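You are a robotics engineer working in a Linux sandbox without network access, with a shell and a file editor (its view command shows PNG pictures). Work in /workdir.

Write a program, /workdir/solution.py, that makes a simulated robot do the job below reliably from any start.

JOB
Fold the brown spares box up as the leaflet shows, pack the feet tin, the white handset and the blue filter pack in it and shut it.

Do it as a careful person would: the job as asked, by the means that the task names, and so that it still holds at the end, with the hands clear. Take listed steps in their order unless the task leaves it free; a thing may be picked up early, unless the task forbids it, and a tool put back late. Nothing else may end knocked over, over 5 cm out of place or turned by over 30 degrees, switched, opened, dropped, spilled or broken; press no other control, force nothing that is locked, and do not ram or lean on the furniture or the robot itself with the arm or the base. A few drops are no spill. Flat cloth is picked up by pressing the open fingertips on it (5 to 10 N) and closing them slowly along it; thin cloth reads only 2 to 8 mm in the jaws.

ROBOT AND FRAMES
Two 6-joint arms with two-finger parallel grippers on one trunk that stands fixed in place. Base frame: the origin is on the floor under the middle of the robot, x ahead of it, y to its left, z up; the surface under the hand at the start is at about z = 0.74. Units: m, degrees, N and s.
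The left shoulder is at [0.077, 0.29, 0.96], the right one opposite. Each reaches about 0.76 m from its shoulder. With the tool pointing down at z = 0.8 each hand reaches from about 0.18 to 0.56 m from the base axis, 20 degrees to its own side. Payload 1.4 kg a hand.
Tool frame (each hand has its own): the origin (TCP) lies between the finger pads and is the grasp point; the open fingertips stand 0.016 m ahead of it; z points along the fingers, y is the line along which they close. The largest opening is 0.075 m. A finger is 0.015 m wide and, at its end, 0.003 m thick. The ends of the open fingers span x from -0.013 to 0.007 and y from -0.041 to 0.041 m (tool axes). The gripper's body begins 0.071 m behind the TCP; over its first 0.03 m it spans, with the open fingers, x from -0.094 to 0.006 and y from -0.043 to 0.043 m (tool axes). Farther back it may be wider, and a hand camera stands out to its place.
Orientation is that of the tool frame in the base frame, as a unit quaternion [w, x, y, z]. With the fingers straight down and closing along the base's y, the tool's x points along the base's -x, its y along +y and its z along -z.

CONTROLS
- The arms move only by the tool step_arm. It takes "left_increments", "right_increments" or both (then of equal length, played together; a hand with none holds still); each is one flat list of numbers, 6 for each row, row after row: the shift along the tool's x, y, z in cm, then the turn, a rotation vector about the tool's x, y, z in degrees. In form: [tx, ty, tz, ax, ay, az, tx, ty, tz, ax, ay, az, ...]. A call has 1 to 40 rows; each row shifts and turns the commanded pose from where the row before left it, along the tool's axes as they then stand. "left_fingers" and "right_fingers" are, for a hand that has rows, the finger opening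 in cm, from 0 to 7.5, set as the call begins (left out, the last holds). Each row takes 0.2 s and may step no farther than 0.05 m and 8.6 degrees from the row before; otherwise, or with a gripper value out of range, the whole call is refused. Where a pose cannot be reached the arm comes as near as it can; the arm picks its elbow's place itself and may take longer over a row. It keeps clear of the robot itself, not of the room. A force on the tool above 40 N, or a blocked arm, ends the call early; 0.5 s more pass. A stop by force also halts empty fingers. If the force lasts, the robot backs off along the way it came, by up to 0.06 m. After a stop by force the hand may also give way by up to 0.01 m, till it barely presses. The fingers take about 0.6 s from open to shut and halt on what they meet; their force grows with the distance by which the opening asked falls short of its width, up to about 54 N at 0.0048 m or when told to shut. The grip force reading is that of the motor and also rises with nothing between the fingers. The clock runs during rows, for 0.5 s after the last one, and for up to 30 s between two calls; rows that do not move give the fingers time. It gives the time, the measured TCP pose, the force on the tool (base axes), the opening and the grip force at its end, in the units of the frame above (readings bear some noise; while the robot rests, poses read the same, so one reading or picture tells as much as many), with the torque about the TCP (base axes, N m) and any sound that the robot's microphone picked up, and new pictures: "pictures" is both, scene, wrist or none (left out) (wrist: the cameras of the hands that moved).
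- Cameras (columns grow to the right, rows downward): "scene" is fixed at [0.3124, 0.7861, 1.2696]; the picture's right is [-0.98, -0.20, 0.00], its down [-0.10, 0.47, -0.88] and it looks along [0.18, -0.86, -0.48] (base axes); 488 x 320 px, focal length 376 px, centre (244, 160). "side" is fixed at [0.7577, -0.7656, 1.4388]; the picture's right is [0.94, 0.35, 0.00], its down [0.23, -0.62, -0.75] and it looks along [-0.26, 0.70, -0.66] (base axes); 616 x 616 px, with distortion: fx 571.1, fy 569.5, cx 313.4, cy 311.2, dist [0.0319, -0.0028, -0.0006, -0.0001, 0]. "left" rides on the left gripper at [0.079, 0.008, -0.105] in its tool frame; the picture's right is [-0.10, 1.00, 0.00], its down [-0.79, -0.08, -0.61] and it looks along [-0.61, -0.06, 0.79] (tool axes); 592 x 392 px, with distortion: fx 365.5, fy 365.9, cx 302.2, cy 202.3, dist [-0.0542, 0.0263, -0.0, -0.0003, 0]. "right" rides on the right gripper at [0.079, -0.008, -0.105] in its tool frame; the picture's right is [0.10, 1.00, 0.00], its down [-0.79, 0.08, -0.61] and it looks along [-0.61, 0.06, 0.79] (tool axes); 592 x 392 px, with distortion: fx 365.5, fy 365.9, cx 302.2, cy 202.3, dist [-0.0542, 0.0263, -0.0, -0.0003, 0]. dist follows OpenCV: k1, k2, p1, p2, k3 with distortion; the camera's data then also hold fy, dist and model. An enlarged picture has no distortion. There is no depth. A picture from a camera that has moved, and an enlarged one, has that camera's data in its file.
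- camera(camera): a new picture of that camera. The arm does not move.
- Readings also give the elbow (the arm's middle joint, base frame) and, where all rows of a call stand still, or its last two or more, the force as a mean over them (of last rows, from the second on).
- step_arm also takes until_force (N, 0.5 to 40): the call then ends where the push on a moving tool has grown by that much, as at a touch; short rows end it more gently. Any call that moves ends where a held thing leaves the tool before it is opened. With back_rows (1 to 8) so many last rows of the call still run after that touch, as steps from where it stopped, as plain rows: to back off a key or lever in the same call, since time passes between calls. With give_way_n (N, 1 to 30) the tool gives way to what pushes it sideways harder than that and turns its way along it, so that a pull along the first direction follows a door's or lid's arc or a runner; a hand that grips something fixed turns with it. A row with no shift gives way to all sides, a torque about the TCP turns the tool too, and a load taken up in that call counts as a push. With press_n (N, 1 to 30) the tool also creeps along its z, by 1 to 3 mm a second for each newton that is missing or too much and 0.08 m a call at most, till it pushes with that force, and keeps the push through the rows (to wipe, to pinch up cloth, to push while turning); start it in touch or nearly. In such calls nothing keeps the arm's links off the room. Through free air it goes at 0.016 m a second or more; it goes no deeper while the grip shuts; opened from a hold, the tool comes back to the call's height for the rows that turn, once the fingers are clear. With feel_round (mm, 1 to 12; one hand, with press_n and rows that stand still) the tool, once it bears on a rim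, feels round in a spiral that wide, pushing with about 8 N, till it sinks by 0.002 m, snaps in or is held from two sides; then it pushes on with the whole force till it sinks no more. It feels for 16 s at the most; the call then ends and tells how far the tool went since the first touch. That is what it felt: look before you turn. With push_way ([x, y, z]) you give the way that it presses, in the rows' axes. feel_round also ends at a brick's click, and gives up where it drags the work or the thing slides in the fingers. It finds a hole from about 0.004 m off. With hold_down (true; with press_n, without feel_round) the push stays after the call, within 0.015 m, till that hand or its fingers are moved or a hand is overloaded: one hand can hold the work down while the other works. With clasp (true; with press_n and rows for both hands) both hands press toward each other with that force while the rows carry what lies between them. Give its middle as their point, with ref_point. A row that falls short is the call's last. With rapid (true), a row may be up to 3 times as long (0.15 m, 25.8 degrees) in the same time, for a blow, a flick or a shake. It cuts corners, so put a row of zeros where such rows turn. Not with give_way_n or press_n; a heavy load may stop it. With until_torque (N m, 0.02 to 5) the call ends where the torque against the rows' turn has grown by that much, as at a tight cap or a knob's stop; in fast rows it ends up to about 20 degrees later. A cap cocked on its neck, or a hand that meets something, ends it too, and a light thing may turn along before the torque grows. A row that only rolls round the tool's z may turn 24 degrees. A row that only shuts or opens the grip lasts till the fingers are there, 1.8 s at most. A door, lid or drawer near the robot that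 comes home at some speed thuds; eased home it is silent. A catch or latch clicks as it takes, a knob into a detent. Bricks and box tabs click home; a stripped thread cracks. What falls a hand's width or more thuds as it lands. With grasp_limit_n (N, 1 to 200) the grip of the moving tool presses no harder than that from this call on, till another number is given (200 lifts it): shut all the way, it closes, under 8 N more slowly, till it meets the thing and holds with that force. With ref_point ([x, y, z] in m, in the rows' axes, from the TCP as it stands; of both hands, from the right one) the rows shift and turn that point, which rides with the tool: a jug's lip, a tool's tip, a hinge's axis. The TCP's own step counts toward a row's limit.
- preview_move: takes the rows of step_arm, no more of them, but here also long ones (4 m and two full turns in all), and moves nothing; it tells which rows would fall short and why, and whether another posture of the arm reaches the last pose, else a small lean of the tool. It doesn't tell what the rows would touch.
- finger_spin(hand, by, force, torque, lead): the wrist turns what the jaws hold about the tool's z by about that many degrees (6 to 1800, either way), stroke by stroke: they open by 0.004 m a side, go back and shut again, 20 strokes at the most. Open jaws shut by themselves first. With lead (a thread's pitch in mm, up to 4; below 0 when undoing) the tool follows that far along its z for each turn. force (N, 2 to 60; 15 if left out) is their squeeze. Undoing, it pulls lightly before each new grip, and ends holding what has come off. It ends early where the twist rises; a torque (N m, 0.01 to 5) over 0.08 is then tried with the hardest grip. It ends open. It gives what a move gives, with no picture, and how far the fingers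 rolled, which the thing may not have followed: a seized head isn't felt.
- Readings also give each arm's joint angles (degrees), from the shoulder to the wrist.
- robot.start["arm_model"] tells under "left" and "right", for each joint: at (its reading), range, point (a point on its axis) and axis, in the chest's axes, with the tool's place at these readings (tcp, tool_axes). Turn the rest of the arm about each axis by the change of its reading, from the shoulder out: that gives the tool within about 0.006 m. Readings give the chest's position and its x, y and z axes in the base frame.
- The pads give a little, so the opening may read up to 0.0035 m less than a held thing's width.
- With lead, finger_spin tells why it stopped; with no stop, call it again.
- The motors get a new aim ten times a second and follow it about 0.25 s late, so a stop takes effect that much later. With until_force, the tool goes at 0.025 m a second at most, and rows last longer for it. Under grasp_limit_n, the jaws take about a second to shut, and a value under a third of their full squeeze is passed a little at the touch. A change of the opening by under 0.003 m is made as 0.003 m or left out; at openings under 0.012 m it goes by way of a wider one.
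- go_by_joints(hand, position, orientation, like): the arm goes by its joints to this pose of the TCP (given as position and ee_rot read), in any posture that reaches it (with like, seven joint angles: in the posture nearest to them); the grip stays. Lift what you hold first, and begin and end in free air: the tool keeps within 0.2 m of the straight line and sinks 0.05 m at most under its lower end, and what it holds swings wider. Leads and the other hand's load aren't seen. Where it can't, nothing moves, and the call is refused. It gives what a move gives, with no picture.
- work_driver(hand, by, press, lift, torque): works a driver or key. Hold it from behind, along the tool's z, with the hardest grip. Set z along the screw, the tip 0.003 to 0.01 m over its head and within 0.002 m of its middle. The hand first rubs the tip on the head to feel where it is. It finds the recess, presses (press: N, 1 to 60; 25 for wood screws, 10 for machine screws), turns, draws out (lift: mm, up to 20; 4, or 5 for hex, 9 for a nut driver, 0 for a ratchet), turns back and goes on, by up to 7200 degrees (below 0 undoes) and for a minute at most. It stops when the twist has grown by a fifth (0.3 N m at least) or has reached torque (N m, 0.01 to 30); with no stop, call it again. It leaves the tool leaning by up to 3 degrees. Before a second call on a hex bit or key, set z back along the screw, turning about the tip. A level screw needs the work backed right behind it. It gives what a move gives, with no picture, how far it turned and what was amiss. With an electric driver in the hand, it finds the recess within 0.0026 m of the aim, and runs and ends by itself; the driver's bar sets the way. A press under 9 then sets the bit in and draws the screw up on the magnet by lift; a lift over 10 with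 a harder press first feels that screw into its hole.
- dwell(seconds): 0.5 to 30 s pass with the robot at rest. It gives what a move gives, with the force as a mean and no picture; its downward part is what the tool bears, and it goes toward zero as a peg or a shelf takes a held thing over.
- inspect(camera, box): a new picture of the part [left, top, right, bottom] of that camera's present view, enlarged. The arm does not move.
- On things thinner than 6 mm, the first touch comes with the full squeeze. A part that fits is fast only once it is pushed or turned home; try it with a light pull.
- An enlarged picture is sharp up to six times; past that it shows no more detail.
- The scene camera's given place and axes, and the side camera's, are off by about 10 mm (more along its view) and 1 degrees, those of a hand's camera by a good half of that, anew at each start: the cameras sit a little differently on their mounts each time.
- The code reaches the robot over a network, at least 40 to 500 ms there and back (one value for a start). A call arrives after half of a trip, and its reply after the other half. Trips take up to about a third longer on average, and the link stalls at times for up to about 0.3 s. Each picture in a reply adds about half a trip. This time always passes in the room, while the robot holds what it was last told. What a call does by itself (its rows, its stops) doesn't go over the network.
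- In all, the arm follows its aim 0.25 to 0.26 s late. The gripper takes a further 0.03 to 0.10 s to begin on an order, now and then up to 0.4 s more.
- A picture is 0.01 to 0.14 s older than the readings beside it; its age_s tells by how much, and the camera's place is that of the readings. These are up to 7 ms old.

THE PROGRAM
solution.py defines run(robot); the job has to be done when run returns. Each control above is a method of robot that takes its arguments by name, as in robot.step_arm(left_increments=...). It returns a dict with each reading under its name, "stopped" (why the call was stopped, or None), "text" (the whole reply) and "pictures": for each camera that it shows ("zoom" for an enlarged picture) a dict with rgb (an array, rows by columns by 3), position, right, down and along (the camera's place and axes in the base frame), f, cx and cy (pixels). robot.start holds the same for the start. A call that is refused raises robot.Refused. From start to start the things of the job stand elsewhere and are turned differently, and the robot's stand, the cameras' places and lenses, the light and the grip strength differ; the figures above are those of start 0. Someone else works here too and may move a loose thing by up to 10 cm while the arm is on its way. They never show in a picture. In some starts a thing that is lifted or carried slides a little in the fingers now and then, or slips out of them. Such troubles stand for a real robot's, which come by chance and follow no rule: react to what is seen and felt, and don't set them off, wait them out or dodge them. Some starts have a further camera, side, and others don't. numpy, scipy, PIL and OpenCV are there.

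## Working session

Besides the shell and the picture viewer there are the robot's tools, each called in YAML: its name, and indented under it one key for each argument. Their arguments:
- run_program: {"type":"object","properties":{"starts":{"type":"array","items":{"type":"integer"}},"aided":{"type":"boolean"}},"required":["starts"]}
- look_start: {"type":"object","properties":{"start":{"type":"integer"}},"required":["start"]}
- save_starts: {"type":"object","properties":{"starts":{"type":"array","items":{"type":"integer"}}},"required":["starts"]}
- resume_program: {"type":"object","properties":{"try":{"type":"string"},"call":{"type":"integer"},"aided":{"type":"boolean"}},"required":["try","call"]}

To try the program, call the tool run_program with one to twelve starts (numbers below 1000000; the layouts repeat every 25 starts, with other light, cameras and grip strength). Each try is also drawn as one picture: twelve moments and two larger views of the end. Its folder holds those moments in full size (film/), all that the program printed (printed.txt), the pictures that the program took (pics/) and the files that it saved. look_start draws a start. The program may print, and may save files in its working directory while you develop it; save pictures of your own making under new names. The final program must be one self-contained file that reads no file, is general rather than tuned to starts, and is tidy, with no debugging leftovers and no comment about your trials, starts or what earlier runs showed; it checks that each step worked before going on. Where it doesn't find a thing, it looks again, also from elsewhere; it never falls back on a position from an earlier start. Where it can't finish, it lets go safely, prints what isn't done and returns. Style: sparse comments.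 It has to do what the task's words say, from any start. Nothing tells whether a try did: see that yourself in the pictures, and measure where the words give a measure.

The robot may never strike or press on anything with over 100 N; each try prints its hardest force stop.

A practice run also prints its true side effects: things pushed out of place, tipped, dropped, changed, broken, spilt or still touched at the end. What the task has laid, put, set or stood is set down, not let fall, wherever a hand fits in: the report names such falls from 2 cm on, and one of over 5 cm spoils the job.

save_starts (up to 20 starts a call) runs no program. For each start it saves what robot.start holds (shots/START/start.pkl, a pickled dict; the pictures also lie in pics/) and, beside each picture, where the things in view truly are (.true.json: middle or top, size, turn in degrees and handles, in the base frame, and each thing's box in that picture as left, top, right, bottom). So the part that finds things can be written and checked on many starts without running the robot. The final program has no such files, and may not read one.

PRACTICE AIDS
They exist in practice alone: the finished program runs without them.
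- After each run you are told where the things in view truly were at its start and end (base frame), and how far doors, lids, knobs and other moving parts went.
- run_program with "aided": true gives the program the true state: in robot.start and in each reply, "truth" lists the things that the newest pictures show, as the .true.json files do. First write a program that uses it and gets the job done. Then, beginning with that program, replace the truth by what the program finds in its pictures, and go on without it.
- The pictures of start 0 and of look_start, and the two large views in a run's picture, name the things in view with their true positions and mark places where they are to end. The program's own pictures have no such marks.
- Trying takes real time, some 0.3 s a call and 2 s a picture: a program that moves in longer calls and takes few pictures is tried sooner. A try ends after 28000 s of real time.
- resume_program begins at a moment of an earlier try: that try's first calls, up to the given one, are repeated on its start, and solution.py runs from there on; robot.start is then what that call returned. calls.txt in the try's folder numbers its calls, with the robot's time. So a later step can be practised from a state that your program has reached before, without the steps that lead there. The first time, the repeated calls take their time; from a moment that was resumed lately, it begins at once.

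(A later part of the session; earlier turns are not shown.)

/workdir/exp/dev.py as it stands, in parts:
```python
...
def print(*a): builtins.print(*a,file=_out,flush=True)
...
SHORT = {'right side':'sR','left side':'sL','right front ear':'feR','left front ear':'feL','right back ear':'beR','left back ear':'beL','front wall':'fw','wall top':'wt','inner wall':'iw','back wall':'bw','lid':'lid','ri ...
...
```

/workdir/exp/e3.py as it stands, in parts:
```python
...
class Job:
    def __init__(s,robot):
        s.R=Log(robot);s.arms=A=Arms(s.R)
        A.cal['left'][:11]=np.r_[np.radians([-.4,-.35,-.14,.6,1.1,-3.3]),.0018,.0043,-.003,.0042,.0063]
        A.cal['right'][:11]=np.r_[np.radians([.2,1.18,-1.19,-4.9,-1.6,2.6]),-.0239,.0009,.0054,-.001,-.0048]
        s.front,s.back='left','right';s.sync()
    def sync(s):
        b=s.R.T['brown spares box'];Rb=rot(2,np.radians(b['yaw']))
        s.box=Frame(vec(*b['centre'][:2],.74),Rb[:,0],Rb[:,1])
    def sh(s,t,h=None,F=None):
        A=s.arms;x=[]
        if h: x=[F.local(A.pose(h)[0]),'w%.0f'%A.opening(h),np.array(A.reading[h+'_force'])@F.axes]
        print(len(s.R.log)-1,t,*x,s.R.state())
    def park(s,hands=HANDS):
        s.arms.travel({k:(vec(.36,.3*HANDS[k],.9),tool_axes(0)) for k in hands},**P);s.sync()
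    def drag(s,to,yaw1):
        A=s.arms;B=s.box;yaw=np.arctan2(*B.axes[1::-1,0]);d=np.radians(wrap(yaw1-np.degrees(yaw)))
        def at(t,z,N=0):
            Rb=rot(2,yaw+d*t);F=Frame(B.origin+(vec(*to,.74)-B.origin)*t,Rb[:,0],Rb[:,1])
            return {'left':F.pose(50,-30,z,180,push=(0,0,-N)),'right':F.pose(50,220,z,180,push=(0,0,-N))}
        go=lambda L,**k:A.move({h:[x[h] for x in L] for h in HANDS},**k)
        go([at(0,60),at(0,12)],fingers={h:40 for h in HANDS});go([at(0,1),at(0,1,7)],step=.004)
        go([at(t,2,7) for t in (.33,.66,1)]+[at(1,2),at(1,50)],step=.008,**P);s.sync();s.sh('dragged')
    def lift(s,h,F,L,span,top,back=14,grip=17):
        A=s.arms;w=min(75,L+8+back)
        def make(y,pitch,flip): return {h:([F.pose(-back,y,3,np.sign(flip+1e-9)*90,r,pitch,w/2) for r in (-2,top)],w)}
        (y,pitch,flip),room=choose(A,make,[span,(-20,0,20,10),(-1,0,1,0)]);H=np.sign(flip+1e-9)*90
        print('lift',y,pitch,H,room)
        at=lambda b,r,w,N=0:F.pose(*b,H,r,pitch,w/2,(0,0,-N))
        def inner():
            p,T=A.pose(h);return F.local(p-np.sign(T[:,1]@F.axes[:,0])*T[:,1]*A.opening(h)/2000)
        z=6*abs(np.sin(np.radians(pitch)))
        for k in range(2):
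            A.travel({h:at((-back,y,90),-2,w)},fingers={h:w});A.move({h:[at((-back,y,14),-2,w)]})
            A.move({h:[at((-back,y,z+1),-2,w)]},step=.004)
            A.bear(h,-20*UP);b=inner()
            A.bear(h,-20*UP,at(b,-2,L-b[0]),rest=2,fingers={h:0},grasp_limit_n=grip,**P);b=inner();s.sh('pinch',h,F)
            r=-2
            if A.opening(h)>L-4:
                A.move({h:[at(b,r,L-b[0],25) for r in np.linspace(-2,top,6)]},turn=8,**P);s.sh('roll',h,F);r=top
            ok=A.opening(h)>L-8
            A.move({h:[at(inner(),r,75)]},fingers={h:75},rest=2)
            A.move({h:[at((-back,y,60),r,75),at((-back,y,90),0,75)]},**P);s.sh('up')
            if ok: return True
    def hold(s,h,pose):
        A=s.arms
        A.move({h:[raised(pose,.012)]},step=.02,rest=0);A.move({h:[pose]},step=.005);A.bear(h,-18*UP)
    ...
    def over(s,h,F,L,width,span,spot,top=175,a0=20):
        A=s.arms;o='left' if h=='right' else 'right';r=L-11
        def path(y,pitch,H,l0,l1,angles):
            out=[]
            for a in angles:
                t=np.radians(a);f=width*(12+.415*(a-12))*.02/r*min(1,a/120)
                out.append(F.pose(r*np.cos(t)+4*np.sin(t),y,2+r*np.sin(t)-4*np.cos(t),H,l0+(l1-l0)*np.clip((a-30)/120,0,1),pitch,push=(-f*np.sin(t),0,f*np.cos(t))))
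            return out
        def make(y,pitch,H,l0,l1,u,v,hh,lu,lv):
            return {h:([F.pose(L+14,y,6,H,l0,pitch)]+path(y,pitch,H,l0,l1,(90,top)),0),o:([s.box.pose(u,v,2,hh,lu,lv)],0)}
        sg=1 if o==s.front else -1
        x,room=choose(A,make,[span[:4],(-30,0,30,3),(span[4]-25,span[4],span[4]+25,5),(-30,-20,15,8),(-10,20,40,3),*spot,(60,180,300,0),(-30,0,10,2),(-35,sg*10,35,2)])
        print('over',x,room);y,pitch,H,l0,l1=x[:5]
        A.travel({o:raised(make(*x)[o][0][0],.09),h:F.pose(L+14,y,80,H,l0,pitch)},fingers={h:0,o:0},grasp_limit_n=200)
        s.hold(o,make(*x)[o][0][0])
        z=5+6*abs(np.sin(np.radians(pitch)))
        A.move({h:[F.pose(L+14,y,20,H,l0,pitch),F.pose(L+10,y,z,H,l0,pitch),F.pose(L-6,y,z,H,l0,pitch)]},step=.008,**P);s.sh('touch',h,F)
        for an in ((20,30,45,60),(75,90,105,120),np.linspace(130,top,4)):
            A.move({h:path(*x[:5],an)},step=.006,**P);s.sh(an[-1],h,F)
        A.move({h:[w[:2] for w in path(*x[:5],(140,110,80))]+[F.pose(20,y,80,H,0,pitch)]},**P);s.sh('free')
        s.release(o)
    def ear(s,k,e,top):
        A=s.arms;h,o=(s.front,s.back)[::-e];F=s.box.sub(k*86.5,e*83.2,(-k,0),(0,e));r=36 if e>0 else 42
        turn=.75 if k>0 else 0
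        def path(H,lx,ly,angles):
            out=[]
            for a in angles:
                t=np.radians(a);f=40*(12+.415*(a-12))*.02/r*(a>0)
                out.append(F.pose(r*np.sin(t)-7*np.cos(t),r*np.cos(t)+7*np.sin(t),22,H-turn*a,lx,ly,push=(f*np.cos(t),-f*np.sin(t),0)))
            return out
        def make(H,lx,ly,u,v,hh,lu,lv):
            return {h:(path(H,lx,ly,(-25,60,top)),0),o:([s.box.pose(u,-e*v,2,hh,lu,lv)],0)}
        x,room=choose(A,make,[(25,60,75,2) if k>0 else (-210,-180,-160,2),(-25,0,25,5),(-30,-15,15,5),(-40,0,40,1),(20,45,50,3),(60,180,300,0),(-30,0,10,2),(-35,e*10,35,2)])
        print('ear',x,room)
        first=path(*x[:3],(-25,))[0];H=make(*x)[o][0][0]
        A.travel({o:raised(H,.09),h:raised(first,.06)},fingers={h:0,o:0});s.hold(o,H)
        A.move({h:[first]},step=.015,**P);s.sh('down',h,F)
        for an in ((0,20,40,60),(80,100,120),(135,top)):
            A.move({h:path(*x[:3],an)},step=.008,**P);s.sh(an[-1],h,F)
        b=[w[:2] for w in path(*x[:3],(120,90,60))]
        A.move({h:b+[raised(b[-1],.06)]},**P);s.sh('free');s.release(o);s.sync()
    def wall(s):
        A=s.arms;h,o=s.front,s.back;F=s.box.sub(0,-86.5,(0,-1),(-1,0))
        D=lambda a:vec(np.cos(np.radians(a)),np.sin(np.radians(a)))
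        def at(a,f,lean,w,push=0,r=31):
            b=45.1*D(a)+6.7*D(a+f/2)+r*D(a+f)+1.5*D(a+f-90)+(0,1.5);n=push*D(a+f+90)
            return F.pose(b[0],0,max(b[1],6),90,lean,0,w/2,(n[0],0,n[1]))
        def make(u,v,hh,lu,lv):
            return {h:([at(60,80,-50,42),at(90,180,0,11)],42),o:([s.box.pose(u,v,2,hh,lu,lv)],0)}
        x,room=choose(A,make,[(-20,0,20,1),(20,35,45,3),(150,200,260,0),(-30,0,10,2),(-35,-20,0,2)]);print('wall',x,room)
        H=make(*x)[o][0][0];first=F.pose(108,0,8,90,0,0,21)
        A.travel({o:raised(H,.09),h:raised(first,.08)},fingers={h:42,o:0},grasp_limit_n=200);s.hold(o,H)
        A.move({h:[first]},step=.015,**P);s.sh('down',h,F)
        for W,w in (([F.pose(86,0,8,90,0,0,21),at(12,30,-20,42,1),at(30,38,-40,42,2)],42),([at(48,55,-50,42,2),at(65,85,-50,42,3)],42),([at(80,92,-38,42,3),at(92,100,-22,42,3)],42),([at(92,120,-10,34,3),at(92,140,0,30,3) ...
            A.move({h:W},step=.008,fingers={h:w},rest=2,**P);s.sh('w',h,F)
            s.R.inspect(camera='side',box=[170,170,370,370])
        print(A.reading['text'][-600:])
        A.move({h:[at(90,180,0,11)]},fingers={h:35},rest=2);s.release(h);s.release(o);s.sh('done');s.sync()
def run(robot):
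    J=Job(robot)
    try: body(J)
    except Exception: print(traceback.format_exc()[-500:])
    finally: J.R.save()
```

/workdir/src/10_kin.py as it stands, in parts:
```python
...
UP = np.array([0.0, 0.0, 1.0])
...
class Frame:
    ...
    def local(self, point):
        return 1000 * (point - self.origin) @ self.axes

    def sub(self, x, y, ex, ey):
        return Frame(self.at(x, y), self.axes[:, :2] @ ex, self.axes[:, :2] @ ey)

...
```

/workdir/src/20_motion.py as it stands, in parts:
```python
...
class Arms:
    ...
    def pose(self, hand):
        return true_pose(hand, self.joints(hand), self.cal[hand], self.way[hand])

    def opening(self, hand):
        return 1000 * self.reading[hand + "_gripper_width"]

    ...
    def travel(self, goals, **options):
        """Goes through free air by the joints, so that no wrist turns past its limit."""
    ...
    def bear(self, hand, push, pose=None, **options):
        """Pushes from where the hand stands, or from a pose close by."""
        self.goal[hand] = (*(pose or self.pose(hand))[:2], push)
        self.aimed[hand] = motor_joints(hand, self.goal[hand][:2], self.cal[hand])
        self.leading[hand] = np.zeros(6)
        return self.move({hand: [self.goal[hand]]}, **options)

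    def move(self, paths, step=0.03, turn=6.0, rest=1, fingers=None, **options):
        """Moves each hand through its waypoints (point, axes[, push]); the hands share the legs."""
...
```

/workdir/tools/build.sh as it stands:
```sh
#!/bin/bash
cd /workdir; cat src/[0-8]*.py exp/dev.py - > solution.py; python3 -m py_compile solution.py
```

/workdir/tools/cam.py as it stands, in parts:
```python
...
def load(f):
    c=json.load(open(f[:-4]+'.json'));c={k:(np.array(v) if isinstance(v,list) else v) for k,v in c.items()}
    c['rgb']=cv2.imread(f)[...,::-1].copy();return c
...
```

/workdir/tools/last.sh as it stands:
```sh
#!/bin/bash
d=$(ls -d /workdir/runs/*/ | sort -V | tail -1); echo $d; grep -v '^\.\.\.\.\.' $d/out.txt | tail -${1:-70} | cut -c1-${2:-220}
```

```bash
cd /workdir && tools/last.sh 100 250 | sed 's/box .*t[0-9] //; s/wL?*=[0-9]//'
```

```text
/workdir/runs/022_start0/
6 dragged 
lift 0.0 0.0 90.0 31.519818684640374
18 pinch [17.   0.3  0.9] w57 [ 0.7  1.8 17.9] 
20 roll [12.4  0.3 15. ] w51 [ 1.7  2.2 24.2] sR=40 
24 up sR=15 
lift -46.853699407845504 3.562681181364768 90.0 25.161609528953946
34 pinch [ 13.7 -50.   -1.8] w56 [ 4.1  3.  20.7] sR=15 
36 roll [  6.3 -50.4   9.8] w47 [-0.5 -0.4 22.9] sR=15 sL=14 
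40 up sR=15 sL=14 
over [-39.7  11.7  90.9  -5.3  -5.2   0.1  50.5 240.1   6.7 -26.9] 26.08527394433623
50 touch [ 45.3 -44.5   6.5] w0 [ 2.  -1.9  2. ] sR=15 sL=14 
52 60 [ 38.3 -45.   21.8] w0 [ 4.4  1.3 -4.3] sR=35 sL=14 
54 120 [-24.5 -45.6  35. ] w0 [ 1.5 -1.   0.7] sR=15 sL=14 
56 140.0 [-35.1 -44.8  24.2] w0 [ 3.4 -0.9  1.2] sR=15 sL=14 
58 free sR=15 sL=14 
over [-48.5  16.  108.6  -1.9  16.   -8.   51.  173.2 -14.1 -35. ] 29.925294843810036
70 touch [ 48.9 -53.1   6.6] w0 [ 4.8  2.5 -1.2] sR=15 sL=17 
72 60 [ 15.8 -49.4  26.9] w0 [ 3.3  1.5 -0.2] sR=15 sL=15 
74 120 [-51.1 -57.5   6.8] w0 [ 2.1  1.4 -0.3] sR=15 sL=15 
76 140.0 [-54.9 -59.2   3.4] w0 [2.  1.  1.9] sR=15 sL=15 
78 free sR=15 sL=15 
ear [ 64.5  -1.5 -16.9 -18.   42.9 191.4   1.4 -19. ] 26.598315142156174
90 down [-25.3  35.7  23.9] w0 [-0.7 -0.5  2.6] sR=15 sL=15 
92 60 [38.7 25.7 25.1] w0 [-2.7  1.4  0.3] sR=15 sL=15 
94 120 [ 39.4 -18.6  25. ] w0 [-1.9  1.7  1. ] sR=15 sL=15 
96 155 [ 17.  -35.7  20.6] w0 [ 1.8 -0.9 -0.7] sR=15 sL=15 
98 free sR=15 sL=15 
ear [-180.    0.  -15.    0.   45.  180.    0.  -10.] 34.2265276619917
110 down [-24.5  36.4  24.3] w0 [-0.6 -0.6  1.4] sR=15 sL=15 
112 60 [34.3 26.8 19.9] w0 [-3.4 -0.6 -1.6] sR=15 sL=15 
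114 120 [ 34.9 -17.1  26. ] w0 [3.  1.4 0. ] sR=15 sL=15 
116 155 [ 13.6 -35.1  27.2] w0 [ 3.8  2.  -0.5] sR=15 sL=15 
118 free sR=15 sL=15 
ear [ 59.8  -3.4 -18.2  -9.4  46.  180.    3.9  29.9] 28.246537785982156
130 down [-21.7  31.   22.1] w0 [-0.   1.1  1.4] sR=15 sL=15 
132 60 [32.2 22.  24.7] w0 [-2.7  0.7  1.1] sR=15 sL=15 
134 120 [ 36.2 -18.2  24.2] w0 [-0.6  0.  -0.8] sR=15 sL=15 
136 155 [ 11.6 -32.4  18. ] w0 [ 2.3 -2.2 -0.6] sR=15 sL=15 
138 free sR=15 sL=15 
ear [-192.5  -10.3  -18.2    3.    40.6  216.7  -18.8    0.4] 26.554963201248576
150 down [-18.2  32.1  20. ] w0 [1.3 0.1 0.4] sR=15 sL=15 
152 60 [32.  21.2 19.1] w0 [-5.2 -1.7 -0.5] sR=15 sL=15 
154 120 [ 33.3 -16.8  27.2] w0 [4.  1.6 1.1] sR=15 sL=15 
156 155 [ 12.8 -30.8  28.6] w0 [4.  1.  0.5] sR=15 sL=15 
158 free sR=15 sL=15 
lift -0.7017255099844022 8.63931987881689 90.0 25.783299688935244
172 pinch [23.5 -0.6  1. ] w64 [ 1.9  1.3 18.2] sR=15 sL=15 
174 roll [12.6 -1.2 19.8] w48 [ 0.   3.8 20.6] sR=15 sL=15 wt=10 iw=50 
178 up sR=15 sL=15 iw=22 
wall [ -1.4  34.7 165.1  -1.  -20.2] 30.381854284882394
188 down [129.5  -0.6  10.5] w42 [0.1 0.  0.2] sR=15 sL=15 iw=22 
190 w [74.4  0.7 44.7] w42 [0.5 0.6 0.2] sR=15 sL=15 fw=26 wt=10 iw=42 
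193 w [ 5.8 -1.  51.3] w42 [ 1.9 -1.6  4.6] sR=15 sL=15 fw=86 wt=9 iw=37 
196 w [-22.   -0.3  41.8] w42 [-0.5 -2.6  3.2] sR=15 sL=15 fw=122 wt=8 iw=34 
199 w [-29.3  -0.3  36.2] w30 [-2.2 -3.1  6.1] sR=15 sL=14 fw=136 wt=9 iw=35 
202 w [-6.6  9.8 31.3] w0 [1.1 0.2 1.2] sR=14 sL=14 fw=112 wt=2 iw=23 
: [26.3, 44.4, 0.0, 87.4, 44.8, 89.4, 29.3]
left_elbow: [0.2431, 0.2091, 1.1488]
right_position: [0.4163, -0.0304, 0.758]
right_ee_rot: [-0.062, 0.058, 0.983, 0.162]
right_force: [-0.7, -0.6, 17.9]
right_mean force: [-0.43, -0.98, 18.82]
right_ft_torque: [0.07, -0.18, -0.02]
right_gripper_width: 0.0
right_finger_force: 41.5
right_joint angles: [26.9, 57.2, 0.0, 75.2, 44.2, 70.3, 34.3]
right_elbow: [0.2759, -0.191, 1.1031]
left joints allow a turn about the tool's z of: [150.0, -90.0]
chest position: [-0.0001, -0.0002, 0.96]
chest axes: [[1.0, 0.0, 0.0003], [0.0, 1.0, 0.0], [-0.0003, 0.0, 1.0]]
209 done sR=14 sL=14 fw=75 wt=2 iw=23 
```

```bash
cd /workdir
python3 - <<'E'
s=open('exp/e3.py').read()
old=s[s.index("        for k in range(2):"):s.index("    def hold(")]
new='''        A.travel({h:at((-back,y,90),-2,w)},fingers={h:w})
        for k,r1 in enumerate((25,top)):
            A.move({h:[at((-back,y,14),-2,w)]})
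            A.move({h:[at((-back,y,z+1),-2,w)]},step=.004)
            A.bear(h,-20*UP);b=inner()
            A.bear(h,-20*UP,at(b,-2,L-b[0]),rest=2,fingers={h:0},grasp_limit_n=grip);b=inner()
            A.move({h:[at(b,r,L-b[0],25) for r in np.linspace(-2,r1,6)]},turn=8,**P);s.sh('roll',h,F)
            b=inner();A.move({h:[at(b,r1,A.opening(h),8)]},rest=0)
            A.move({h:[at(b+(0,0,3),r1,w),at(b+(0,0,6),r1/2,w)]},fingers={h:w},rest=0)
        A.move({h:[at((-back,y,90),0,w)]},**P);s.sh('up')
'''
s=s.replace(old,new)
s=s.replace("f=width*(12+.415*(a-12))*.02/r*min(1,a/120)","f=width*.85/r;tt=max(t,1.57)").replace("push=(-f*np.sin(t),0,f*np.cos(t))","push=(-f*np.sin(tt),0,f*np.cos(tt))")
s=s.replace("f=40*(12+.415*(a-12))*.02/r*(a>0)","f=.9*(a>0)")
s=s.replace("for an in ((20,30,45,60),(75,90,105,120),np.linspace(130,top,4)):","for an in ((20,30,45,60),np.linspace(75,top,6)):")
s=s.replace("for an in ((0,20,40,60),(80,100,120),(135,top)):","for an in ((0,20,40,60),(80,100,120,135,top)):").replace(";s.sh('down',h,F)\n        for an","\n        for an").replace(";s.sh('touch',h,F)","")
s=s.replace("print(A.reading['text'][-600:])","print([k for k in A.reading if k not in s.R.start])")
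s=s.replace("at(12,30,-20,42,1),at(30,38,-40,42,2)],42),([at(48,55,-50,42,2),at(65,85,-50,42,3)],42),([at(80,92,-38,42,3),at(92,100,-22,42,3)],42)","at(10,35,-20,42,1),at(28,42,-40,42,1.5)],42),([at(55,42,-45,42,1.5),at(88,42,-45,42,2)],42),([at(92,70,-38,42,3),at(92,100,-22,42,3)],42)")
open('exp/e3.py','w').write(s)
E
cat > exp/b1.py <<'E'
def body(J):
    J.drag((.39,.04),-184);J.park()
    side=lambda k:J.box.sub(k*86.5,0,(k,0),(0,1))
    J.lift('left',side(1),45,(-50,0,70,3),35);J.sync()
    J.lift('left',side(-1),45,(-50,0,70,3),38);J.sync()
    for k in (1,-1):
        J.over('left',side(k),45,170,(-70,-30,0,3,90),[(-20,0,20,1),(30,45,65,3)],top=140);J.sync()
    for e in (-1,1):
        for k in (1,-1): J.ear(k,e,155)
    J.park()
    J.lift('left',J.box.sub(0,-131.6,(0,-1),(-1,0)),51.6,(-15,0,15,3),35,back=15);J.sync()
    J.wall()
    J.park();J.R.inspect(camera='side',box=[130,170,400,440])
E
cat exp/e3.py exp/b1.py | tools/build.sh; sed -i 's/| tail -/| sed -E "s\/wL\\??=[0-9] ?\/\/; s\/, 0.74[12]\\]\/]\/; s\/ t0\/\/" | tail -/' tools/last.sh; cat tools/last.sh
```

```text
#!/bin/bash
d=$(ls -d /workdir/runs/*/ | sort -V | sed -E "s/wL\??=[0-9] ?//; s/, 0.74[12]\]/]/; s/ t0//" | tail -1); echo $d; grep -v '^\.\.\.\.\.' $d/out.txt | tail -${1:-70} | cut -c1-${2:-220}
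```

run_program:
  starts: [0]
  aided: true

```text
start 0: the program ran to its end; ended at 301 s after 248 calls; force stops 0; side effects: none; picture: runs/023_start0/film.png
truly, at the start (base frame, m): brown spares box middle [0.451, -0.047, 0.742], turned -158.0 degrees; feet tin middle [0.399, 0.304, 0.752], turned -49.0 degrees; brown spares box inside top [0.451, -0.048, 0.744], turned -158.0 degrees; white handset middle [0.643, 0.059, 0.748], turned 117.0 degrees; blue filter pack middle [0.663, -0.431, 0.75], turned -158.0 degrees; brown spares box right back ear middle [0.39, -0.188, 0.742], turned to -0.0 degrees (shut 90.0, open 0.0); brown spares box inner wall middle [0.391, 0.102, 0.742], turned to -0.0 degrees (shut 90.0, open 0.0); brown spares box right side middle [0.349, -0.088, 0.742], turned to 0.1 degrees (shut 90.0, open 0.0); brown spares box wall top middle [0.4, 0.079, 0.742], turned to -0.0 degrees (shut 90.0, open 0.0); brown spares box right front ear middle [0.308, 0.016, 0.742], turned to 0.0 degrees (shut 90.0, open 0.0); brown spares box front wall middle [0.41, 0.055, 0.742], turned to -0.0 degrees (shut 90.0, open 0.0); brown spares box right lid wing middle [0.44, -0.285, 0.742], turned to 0.0 degrees (shut 90.0, open 0.0); brown spares box back wall middle [0.492, -0.148, 0.742], turned to 0.0 degrees (shut 90.0, open 0.0); brown spares box left front ear middle [0.51, 0.098, 0.743], turned to -0.0 degrees (shut 90.0, open 0.0); brown spares box lid middle [0.531, -0.245, 0.742], turned to -0.0 degrees (shut 90.0, open 0.0); brown spares box left back ear middle [0.592, -0.107, 0.743], turned to -0.0 degrees (shut 90.0, open 0.0)
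truly, at the end (base frame, m): brown spares box middle [0.404, 0.016, 0.742], turned -173.0 degrees; feet tin middle [0.399, 0.304, 0.752], turned -49.0 degrees; brown spares box inside top [0.405, 0.015, 0.743], turned -173.0 degrees; white handset middle [0.643, 0.059, 0.748], turned 117.0 degrees; blue filter pack middle [0.663, -0.431, 0.75], turned -158.0 degrees; brown spares box lid flap middle [0.441, -0.294, 0.742], turned to 0.1 degrees (shut 90.0, open 0.0); brown spares box right lid wing middle [0.331, -0.21, 0.742], turned to 0.1 degrees (shut 90.0, open 0.0); brown spares box lid middle [0.43, -0.196, 0.742], turned to -0.3 degrees (shut 90.0, open 0.0); brown spares box inner wall middle [0.393, 0.11, 0.812], turned to 26.5 degrees (shut 90.0, open 0.0); brown spares box wall top middle [0.392, 0.117, 0.788], turned to 10.3 degrees (shut 90.0, open 0.0); brown spares box front wall middle [0.393, 0.109, 0.763], turned to 71.7 degrees (shut 90.0, open 0.0); brown spares box right front ear middle [0.312, 0.09, 0.778], turned to 87.4 degrees (shut 90.0, open 0.0); brown spares box right back ear middle [0.315, -0.104, 0.756], turned to -1.4 degrees (shut 90.0, open 0.0); brown spares box left front ear middle [0.492, 0.139, 0.759], turned to -1.5 degrees (shut 90.0, open 0.0); brown spares box left lid wing middle [0.529, -0.187, 0.742], turned to 1.5 degrees (shut 90.0, open 0.0); folded orange t-shirt middle [0.433, -0.508, 0.771], turned -89.0 degrees
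truly, parts that move: brown spares box right back ear turns from 90 (shut) to 0 (open) degrees: -0 at the start, -2.5 to -0 on the way, -1.4 at the end; brown spares box inner wall turns from 90 (shut) to 0 (open) degrees: -0 at the start, -0 to 47.9 on the way, 26.5 at the end; brown spares box right side turns from 90 (shut) to 0 (open) degrees: 0.1 at the start, 0.1 to 108.7 on the way, 43.4 at the end; brown spares box wall top turns from 90 (shut) to 0 (open) degrees: -0 at the start, -0 to 24.9 on the way, 10.3 at the end; brown spares box right front ear turns from 90 (shut) to 0 (open) degrees: 0 at the start, 0 to 152.9 on the way, 87.4 at the end; brown spares box front wall turns from 90 (shut) to 0 (open) degrees: -0 at the start, -0.7 to 125 on the way, 71.7 at the end; brown spares box right lid wing turns from 90 (shut) to 0 (open) degrees: 0 at the start, 0 to 0.1 on the way, 0.1 at the end; brown spares box back wall turns from 90 (shut) to 0 (open) degrees: 0 at the start, 0 to 0.4 on the way, 0.4 at the end
```

```bash
cd /workdir && tools/last.sh 100 250
```

```text
/workdir/runs/023_start0/
6 dragged box [0.403, 0.023, 0.742] -172.0 t0 wL?=2
lift -13.75265294239516 1.8248922558977299 90.0 25.070243713916977
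20 roll [ 13.7 -14.8  13.2] w52 [ 1.6  2.2 24.3] box [0.403, 0.023, 0.741] -172.0 t0 sR=33 wL?=2
34 roll [ 11.  -16.9  14.8] w41 [ 0.6  3.7 21.5] box [0.409, 0.023, 0.741] -173.0 t0 sR=49 wL?=2
40 up box [0.408, 0.024, 0.742] -173.0 t0 sR=23 wL?=2
lift -39.376455221469335 6.0506466261146254 90.0 25.088277122591798
52 roll [  7.6 -43.2   9.5] w52 [ 2.  -0.2 22.7] box [0.408, 0.024, 0.741] -173.0 t0 sR=23 sL=35 wL?=2
66 roll [  2.4 -40.8  10.8] w41 [-0.2  0.4 20.7] box [0.401, 0.019, 0.741] -171.0 t0 sR=23 sL=55 wL?=2
72 up box [0.401, 0.019, 0.742] -171.0 t0 sR=23 sL=28 wL?=2
over [-70.    1.8  78.1  -2.    9.    2.9  52.5 169.7   4.1 -32.4] 29.705257580731548
84 60 [ 26.7 -77.4  26.1] w0 [ 5.8 -2.4 -0.2] box [0.404, 0.02, 0.741] -173.0 t0 sR=52 sL=28 wL?=2
86 140.0 [-15.9 -77.7  29.7] w0 [ 5.  -1.9  4.8] box [0.407, 0.02, 0.741] -174.0 t0 sR=109 sL=28 wL?=2
88 free box [0.407, 0.02, 0.741] -174.0 t0 sR=56 sL=28 wL?=2
over [-48.5  16.  108.6  -1.9  16.   -8.   51.  173.2 -14.1 -35. ] 34.67307478941245
102 60 [ 30.2 -54.6  24.5] w0 [ 7.2  0.5 -1.3] box [0.406, 0.021, 0.741] -173.0 t0 sR=56 sL=65 wL=2
104 140.0 [-12.4 -55.2  23.8] w0 [ 5.5 -0.   0.3] box [0.406, 0.021, 0.741] -173.0 t0 sR=56 sL=126 wL?=2
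106 free box [0.406, 0.021, 0.741] -173.0 t0 sR=56 sL=66 wL=2
ear [ 60.    0.  -15.  -22.1  43.9 190.2  -4.  -19.1] 29.187937582493333
120 60 [36.6 26.9 24.7] w0 [-2.4  1.   1.7] box [0.406, 0.021, 0.741] -173.0 t0 sR=68 sL=66 feR=66 wL?=2
122 155 [ 24.5 -34.1  19.3] w0 [ 2.1 -0.9 -0.2] box [0.406, 0.021, 0.741] -173.0 t0 sR=49 sL=66 feR=141 wL?=2
124 free box [0.406, 0.021, 0.741] -173.0 t0 sR=48 sL=66 feR=75 wL?=2
ear [-180.    0.  -15.    0.   45.  180.    0.  -10.] 34.458395997299405
138 60 [35.1 27.2 19.6] w0 [-3.6 -0.8 -1.1] box [0.406, 0.02, 0.741] -173.0 t0 sR=48 sL=52 feR=75 feL=-1 wL?=2
140 155 [ 18.4 -34.4  24.4] w0 [ 3.3  2.4 -0.2] box [0.406, 0.02, 0.741] -173.0 t0 sR=48 sL=52 feR=75 feL=-1 wL?=2
142 free box [0.406, 0.02, 0.741] -173.0 t0 sR=48 sL=52 feR=75 feL=-1 wL?=2
ear [ 59.8  -3.4 -18.2  -9.4  46.  180.    3.9  29.9] 28.609078102558144
156 60 [32.  18.7 25.7] w0 [-2.7  0.5  0. ] box [0.406, 0.02, 0.741] -173.0 t0 sR=43 sL=52 feR=75 feL=-1 beR=-1 wL?=2
158 155 [ 14.4 -31.6  18.3] w0 [ 2.7 -0.7 -0.8] box [0.406, 0.02, 0.741] -173.0 t0 sR=43 sL=52 feR=75 feL=-1 beR=-1 wL?=2
160 free box [0.406, 0.02, 0.741] -173.0 t0 sR=43 sL=52 feR=75 feL=-1 beR=-1 wL?=2
ear [-184.5  -10.6  -16.3    3.2   38.   191.8  -13.9    6.8] 26.000530475179882
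174 60 [31.9 19.8 18.5] w0 [-3.5 -0.7 -0.6] box [0.406, 0.02, 0.741] -173.0 t0 sR=43 sL=52 feR=75 feL=-1 beR?=-1 beL=-1 wL=2
176 155 [ 15.9 -32.5  26.3] w0 [ 4.9  2.2 -0.6] box [0.406, 0.02, 0.741] -173.0 t0 sR=43 sL=52 feR=75 feL=-1 beR=-1 beL=-1 wL=2
178 free box [0.406, 0.02, 0.741] -173.0 t0 sR=43 sL=52 feR=75 feL=-1 beR?=-1 beL=-1 wL=2
lift 0.0 0.0 90.0 32.6756939262507
194 roll [17.  -0.4 14.6] w61 [-0.3  2.  23.3] box [0.405, 0.023, 0.742] -173.0 t0 sR=44 sL=52 feR=75 feL=-1 beR?=-1 beL?=-1 wt=18 iw=22 wL?=2
208 roll [17.5 -0.6 15. ] w44 [ 1.2  1.8 20.9] box [0.405, 0.016, 0.742] -173.0 t0 sR=44 sL=52 feR=74 feL=-1 beR?=-1 beL?=-1 wt=9 iw=41 wL?=2
214 up box [0.404, 0.017, 0.742] -173.0 t0 sR=44 sL=52 feR=74 feL=-1 beR=-1 beL?=-1 wt=3 iw=19 wL?=2
wall [  0.4  35.4 169.7   1.5 -21. ] 28.261649296022973
224 down [128.9   0.8   9.8] w42 [-0.7  0.3  1. ] box [0.404, 0.017, 0.741] -173.0 t0 sR=44 sL=52 feR=74 feL=-1 beR=-1 beL=-1 wt=3 iw=19 wL?=2
226 w [80.4  3.5 39.2] w42 [ 3.1  0.3 -0.1] box [0.404, 0.017, 0.741] -173.0 t0 sR=44 sL=52 feR=74 feL=-2 beR=-1 beL=-1 fw=20 wt=15 iw=37 wL?=2
229 w [ 0.5  1.2 60. ] w42 [ 2.6 -1.5  0.6] box [0.404, 0.017, 0.741] -173.0 t0 sR=44 sL=52 feR=101 feL=-2 beR=-1 beL=-1 fw=89 wt=12 iw=30 wL?=2
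232 w [-25.7   1.3  46. ] w42 [-0.6 -3.2  4.8] box [0.404, 0.017, 0.741] -173.0 t0 sR=49 sL=52 feR=140 feL=-2 beR=-1 beL=-1 fw=114 wt=15 iw=37 wL?=2
235 w [-30.7   0.6  38.2] w30 [-1.3 -2.2  7. ] box [0.404, 0.017, 0.741] -173.0 t0 sR=44 sL=48 feR=153 feL=-2 beR=-1 beL=-1 fw=121 wt=25 iw=48 wL?=2
238 w [-25.1   3.1  44.6] w0 [-3.6 -0.   9.6] box [0.404, 0.016, 0.741] -173.0 t0 sR=42 sL=44 feR=152 feL=-2 beR=-1 beL=-1 fw=123 wt=14 iw=26 wL?=2
['left_mean force', 'right_mean force', "left joints allow a turn about the tool's z of"]
245 done box [0.404, 0.016, 0.742] -173.0 t0 sR=43 sL=52 feR=87 feL=-2 beR=-1 beL=-1 fw=72 wt=10 iw=26 wL?=2
```

```bash
cd /workdir && cat > tools/last.sh <<'E'
#!/bin/bash
d=$(ls -d /workdir/runs/${3}*/ | sort -V | tail -1); echo $d; sed -E 's/wL\??=[0-9]( |$)//; s/, 0.74[12]\]/]/; s/ t0//' $d/out.txt | tail -${1:-70} | cut -c1-${2:-220}
E
cat > tools/resume.py <<'E'
import sys,glob,pickle
d=sorted(glob.glob(f'/workdir/runs/{sys.argv[1]}*'))[-1]
m=pickle.load(open(d+'/marks.pkl','rb'))[sys.argv[2]]
print('STATE=',repr(m));print(d.split('/')[-1],'call',pickle.loads(m)['call'],file=sys.stderr)
E
python3 - <<'E'
s=open('exp/e3.py').read()
s=s.replace("s.front,s.back='left','right';s.sync()","""s.front,s.back='left','right';s.marks={};s.n0=0
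        if 'STATE' in globals():
            m=pickle.loads(STATE);s.n0=m['call'];A.__dict__.update(m['arms']);s.R.T=m['T']
        s.sync()
    def ang(s,k): return s.R.T['brown spares box '+{v:n for n,v in SHORT.items()}[k]]['now']
    def mark(s,name):
        s.marks[name]=pickle.dumps(dict(call=s.n0+len(s.R.log)-1,T=s.R.T,arms={k:v for k,v in s.arms.__dict__.items() if k not in('robot','reading')}))
        pickle.dump(s.marks,open('marks.pkl','wb'))""")
s=s.replace("        A.move({h:[w[:2] for w in path(*x[:5],(140,110,80))]","""        for k in range(2):
            p=F.local(A.pose(h)[0]);t=np.arctan2(p[2],p[0]);rr=np.hypot(p[0],p[2]);t=min(t+.25,np.radians(top))
            A.move({h:[F.pose(rr*np.cos(t),p[1],rr*np.sin(t),H,l1,pitch,push=(-7*np.sin(t),0,9*np.cos(t)))]},step=.004,**P);s.sh('more',h,F)
        A.move({h:[w[:2] for w in path(*x[:5],(120,80))]""")
s=s.replace("def path(H,lx,ly,angles):","lean=np.radians(90-s.ang('sR' if k>0 else 'sL'))\n        def path(H,lx,ly,angles):")
s=s.replace("first=path(*x[:3],(-25,))[0]","first=F.pose(-14-45*np.sin(lean),r,22,x[0]+10*turn,*x[1:3])")
open('exp/e3.py','w').write(s)
s=open('exp/b1.py').read()
s=s.replace("    for k in (1,-1):\n        J.over","    J.mark('lifted')\n    for k in (1,-1):\n        J.over").replace("    for e in","    J.mark('sides')\n    for e in").replace("    J.park()\n    J.lift('left',J.box","    J.park();J.mark('ears')\n    J.lift('left',J.box").replace("    J.wall()\n    J.park();","    J.mark('prewall');J.wall()\n    J.park();J.mark('wall');").replace("top=140","top=145")
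open('exp/b1.py','w').write(s)
E
cat exp/e3.py exp/b1.py | tools/build.sh
```

```text
(no output)
```

run_program:
  starts: [0]
  aided: true

```text
start 0: the program ran to its end; ended at 214 s after 170 calls; force stops 0; side effects: none; picture: runs/024_start0/film.png
truly, at the start (base frame, m): brown spares box middle [0.451, -0.047, 0.742], turned -158.0 degrees; feet tin middle [0.399, 0.304, 0.752], turned -49.0 degrees; brown spares box inside top [0.451, -0.048, 0.744], turned -158.0 degrees; white handset middle [0.643, 0.059, 0.748], turned 117.0 degrees; blue filter pack middle [0.663, -0.431, 0.75], turned -158.0 degrees; brown spares box right back ear middle [0.39, -0.188, 0.742], turned to -0.0 degrees (shut 90.0, open 0.0); brown spares box inner wall middle [0.391, 0.102, 0.742], turned to -0.0 degrees (shut 90.0, open 0.0); brown spares box right side middle [0.349, -0.088, 0.742], turned to 0.1 degrees (shut 90.0, open 0.0); brown spares box wall top middle [0.4, 0.079, 0.742], turned to -0.0 degrees (shut 90.0, open 0.0); brown spares box right front ear middle [0.308, 0.016, 0.742], turned to 0.0 degrees (shut 90.0, open 0.0); brown spares box front wall middle [0.41, 0.055, 0.742], turned to -0.0 degrees (shut 90.0, open 0.0); brown spares box right lid wing middle [0.44, -0.285, 0.742], turned to 0.0 degrees (shut 90.0, open 0.0); brown spares box back wall middle [0.492, -0.148, 0.742], turned to 0.0 degrees (shut 90.0, open 0.0); brown spares box left front ear middle [0.51, 0.098, 0.743], turned to -0.0 degrees (shut 90.0, open 0.0); brown spares box lid middle [0.531, -0.245, 0.742], turned to -0.0 degrees (shut 90.0, open 0.0); brown spares box left back ear middle [0.592, -0.107, 0.743], turned to -0.0 degrees (shut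 90.0, open 0.0)
truly, at the end (base frame, m): brown spares box middle [0.409, 0.023, 0.742], turned -173.0 degrees; feet tin middle [0.399, 0.304, 0.752], turned -49.0 degrees; brown spares box inside top [0.409, 0.021, 0.743], turned -173.0 degrees; white handset middle [0.643, 0.059, 0.748], turned 117.0 degrees; blue filter pack middle [0.663, -0.431, 0.75], turned -158.0 degrees; brown spares box right back ear middle [0.334, -0.078, 0.774], turned to 71.6 degrees (shut 90.0, open 0.0); brown spares box left front ear middle [0.468, 0.125, 0.772], turned to 66.6 degrees (shut 90.0, open 0.0); brown spares box back wall middle [0.421, -0.086, 0.742], turned to 0.1 degrees (shut 90.0, open 0.0); brown spares box front wall middle [0.396, 0.131, 0.742], turned to 0.4 degrees (shut 90.0, open 0.0); brown spares box left side middle [0.503, 0.034, 0.763], turned to 68.8 degrees (shut 90.0, open 0.0); brown spares box right front ear middle [0.315, 0.104, 0.777], turned to 72.8 degrees (shut 90.0, open 0.0); brown spares box wall top middle [0.394, 0.157, 0.742], turned to -0.0 degrees (shut 90.0, open 0.0); brown spares box right lid wing middle [0.335, -0.203, 0.742], turned to 0.1 degrees (shut 90.0, open 0.0); brown spares box right side middle [0.307, 0.011, 0.757], turned to 43.2 degrees (shut 90.0, open 0.0); brown spares box lid middle [0.433, -0.189, 0.742], turned to -0.2 degrees (shut 90.0, open 0.0); brown spares box inner wall middle [0.391, 0.182, 0.742], turned to -0.0 degrees (shut 90.0, open 0.0)
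truly, parts that move: brown spares box right back ear turns from 90 (shut) to 0 (open) degrees: -0 at the start, -0 to 136.2 on the way, 71.6 at the end; brown spares box inner wall turns from 90 (shut) to 0 (open) degrees: -0 at the start, -0 to -0 on the way, -0 at the end; brown spares box right side turns from 90 (shut) to 0 (open) degrees: 0.1 at the start, 0.1 to 95.5 on the way, 43.2 at the end; brown spares box wall top turns from 90 (shut) to 0 (open) degrees: -0 at the start, -0 to -0 on the way, -0 at the end; brown spares box right front ear turns from 90 (shut) to 0 (open) degrees: 0 at the start, 0 to 137.8 on the way, 72.8 at the end; brown spares box front wall turns from 90 (shut) to 0 (open) degrees: -0 at the start, -0 to 0.5 on the way, 0.4 at the end; brown spares box right lid wing turns from 90 (shut) to 0 (open) degrees: 0 at the start, 0 to 0.1 on the way, 0.1 at the end; brown spares box back wall turns from 90 (shut) to 0 (open) degrees: 0 at the start, 0 to 0.3 on the way, 0.1 at the end
```

```bash
cd /workdir && tools/last.sh 44 250
```

```text
/workdir/runs/024_start0/
6 dragged box [0.403, 0.023] -172.0 
lift -13.75265294239516 1.8248922558977299 90.0 25.070243713916977
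20 roll [ 14.1 -14.3  13.2] w52 [ 0.9  2.9 23.6] box [0.403, 0.023] -172.0 sR=32 
34 roll [ 10.3 -16.1  16. ] w46 [ 0.3  4.1 21.8] box [0.404, 0.023] -172.0 sR=56 
40 up box [0.406, 0.023] -173.0 sR=26 
lift -44.94966919149466 4.279061080536819 90.0 25.006471283890157
52 roll [  6.8 -48.6   9.1] w51 [ 0.1  0.6 23.3] box [0.406, 0.023] -173.0 sR=26 sL=17 
66 roll [  3.4 -46.1  12.5] w46 [ 0.  -0.3 21.3] box [0.404, 0.022] -173.0 sR=26 sL=60 
72 up box [0.402, 0.021] -172.0 sR=26 sL=28 
over [-63.6  -0.6  85.8  -4.5  -7.7   6.7  54.3 180.7   2.8 -35. ] 24.981532923232173
84 60 [ 23.8 -69.   26.4] w0 [ 4.4  0.3 -3.5] box [0.405, 0.021] -173.0 sR=55 sL=28 
86 145.0 [ -8.2 -73.2  23.2] w0 [ 6.5 -2.1  4. ] box [0.407, 0.022] -174.0 sR=96 sL=28 
88 more [ -8.3 -76.3  18.3] w0 [3.3 2.8 2.5] box [0.407, 0.022] -174.0 sR=95 sL=28 
90 more [ -8.5 -79.   14.4] w0 [4.5 1.8 4.8] box [0.408, 0.022] -174.0 sR=95 sL=28 
92 free box [0.408, 0.022] -174.0 sR=54 sL=28 
over [-48.5  16.  108.6  -1.9  16.   -8.   51.  173.2 -14.1 -35. ] 31.047217788532674
106 60 [ 29.4 -53.2  25.2] w0 [ 7.6  0.5 -0.8] box [0.409, 0.023] -174.0 sR=54 sL=66 
108 145.0 [-13.3 -53.1  24.1] w0 [6.  0.4 1. ] box [0.408, 0.023] -174.0 sR=54 sL=127 
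110 more [-15.1 -53.9  18.9] w0 [3.3 0.4 8.1] box [0.408, 0.023] -174.0 sR=54 sL=135 
112 more [-12.8 -52.1  14.6] w0 [2.9 0.7 8.6] box [0.408, 0.023] -174.0 sR=54 sL=135 feL=-2 beL=-2 
114 free box [0.408, 0.023] -174.0 sR=54 sL=76 feL=-1 beL=-1 
ear [ 64.5  -1.5 -16.9 -18.   42.9 191.4   1.4 -19. ] 26.598315142156174
128 60 [28.9 28.7 25.9] w0 [-3.   1.5  1.2] box [0.409, 0.022] -174.0 sR=67 sL=76 feR=62 feL=-1 beL=-1 
130 155 [ 25.4 -36.4  20.8] w0 [ 2.8 -2.3 -0.8] box [0.409, 0.022] -174.0 sR=45 sL=76 feR=138 feL=-1 beL=-1 
132 free box [0.409, 0.022] -174.0 sR=44 sL=76 feR=73 feL=-1 beL=-1 
ear [-180.    0.  -15.    0.   45.  180.    0.  -10.] 34.2265276619917
146 60 [31.6 28.2 20.8] w0 [-4.6  0.2 -0.9] box [0.409, 0.022] -174.0 sR=44 sL=86 feR=73 feL=59 beL=-1 
148 155 [ 18.8 -30.9  24.6] w0 [4.  2.1 1.4] box [0.409, 0.022] -174.0 sR=44 sL=68 feR=73 feL=161 beL=-1 
150 free box [0.409, 0.022] -174.0 sR=44 sL=67 feR=73 feL=85 beL=-1 
ear [ 59.8  -3.4 -18.2  -9.4  46.  180.    3.9  29.9] 28.246537785982156
164 60 [22.3 20.2 26.3] w0 [-3.4  1.2  0.8] box [0.409, 0.023] -174.0 sR=65 sL=69 feR=73 feL=46 beR=63 beL?=-1 
166 155 [ 19.7 -30.8  18.9] w0 [ 2.3  0.  -1.3] box [0.409, 0.023] -174.0 sR=44 sL=69 feR=73 feL=46 beR=136 beL=-1 
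168 free box [0.409, 0.023] -174.0 sR=43 sL=69 feR=73 feL=46 beR=72 beL?=-1 
ear [-185.2  -10.4  -23.9    2.9   42.4  168.5  -13.9    6.7] 25.412614596836644
04, turn=8, **options)
           ~~~~~~~~~^^^^^^^^^^^^^^^^^^^^^^^^^^^^^^^^^^^^^
  File "solution.py", line 305, in move
    commands[h].append(self.lead(h, between(last[h], to[h], t), push))
                       ~~~~~~~~~^^^^^^^^^^^^^^^^^^^^^^^^^^^^^^^^^^^^^
  File "solution.py", line 264, in lead
    raise Failed(f"a pose of the {hand} hand is out of reach {pose[0]} {np.degrees(q)}")
<run_path>.Failed: a pose of the right hand is out of reach [ 0.5 -0.1  0.8] [14.9 79.6 11.4 80.2 24.  11.2]
```

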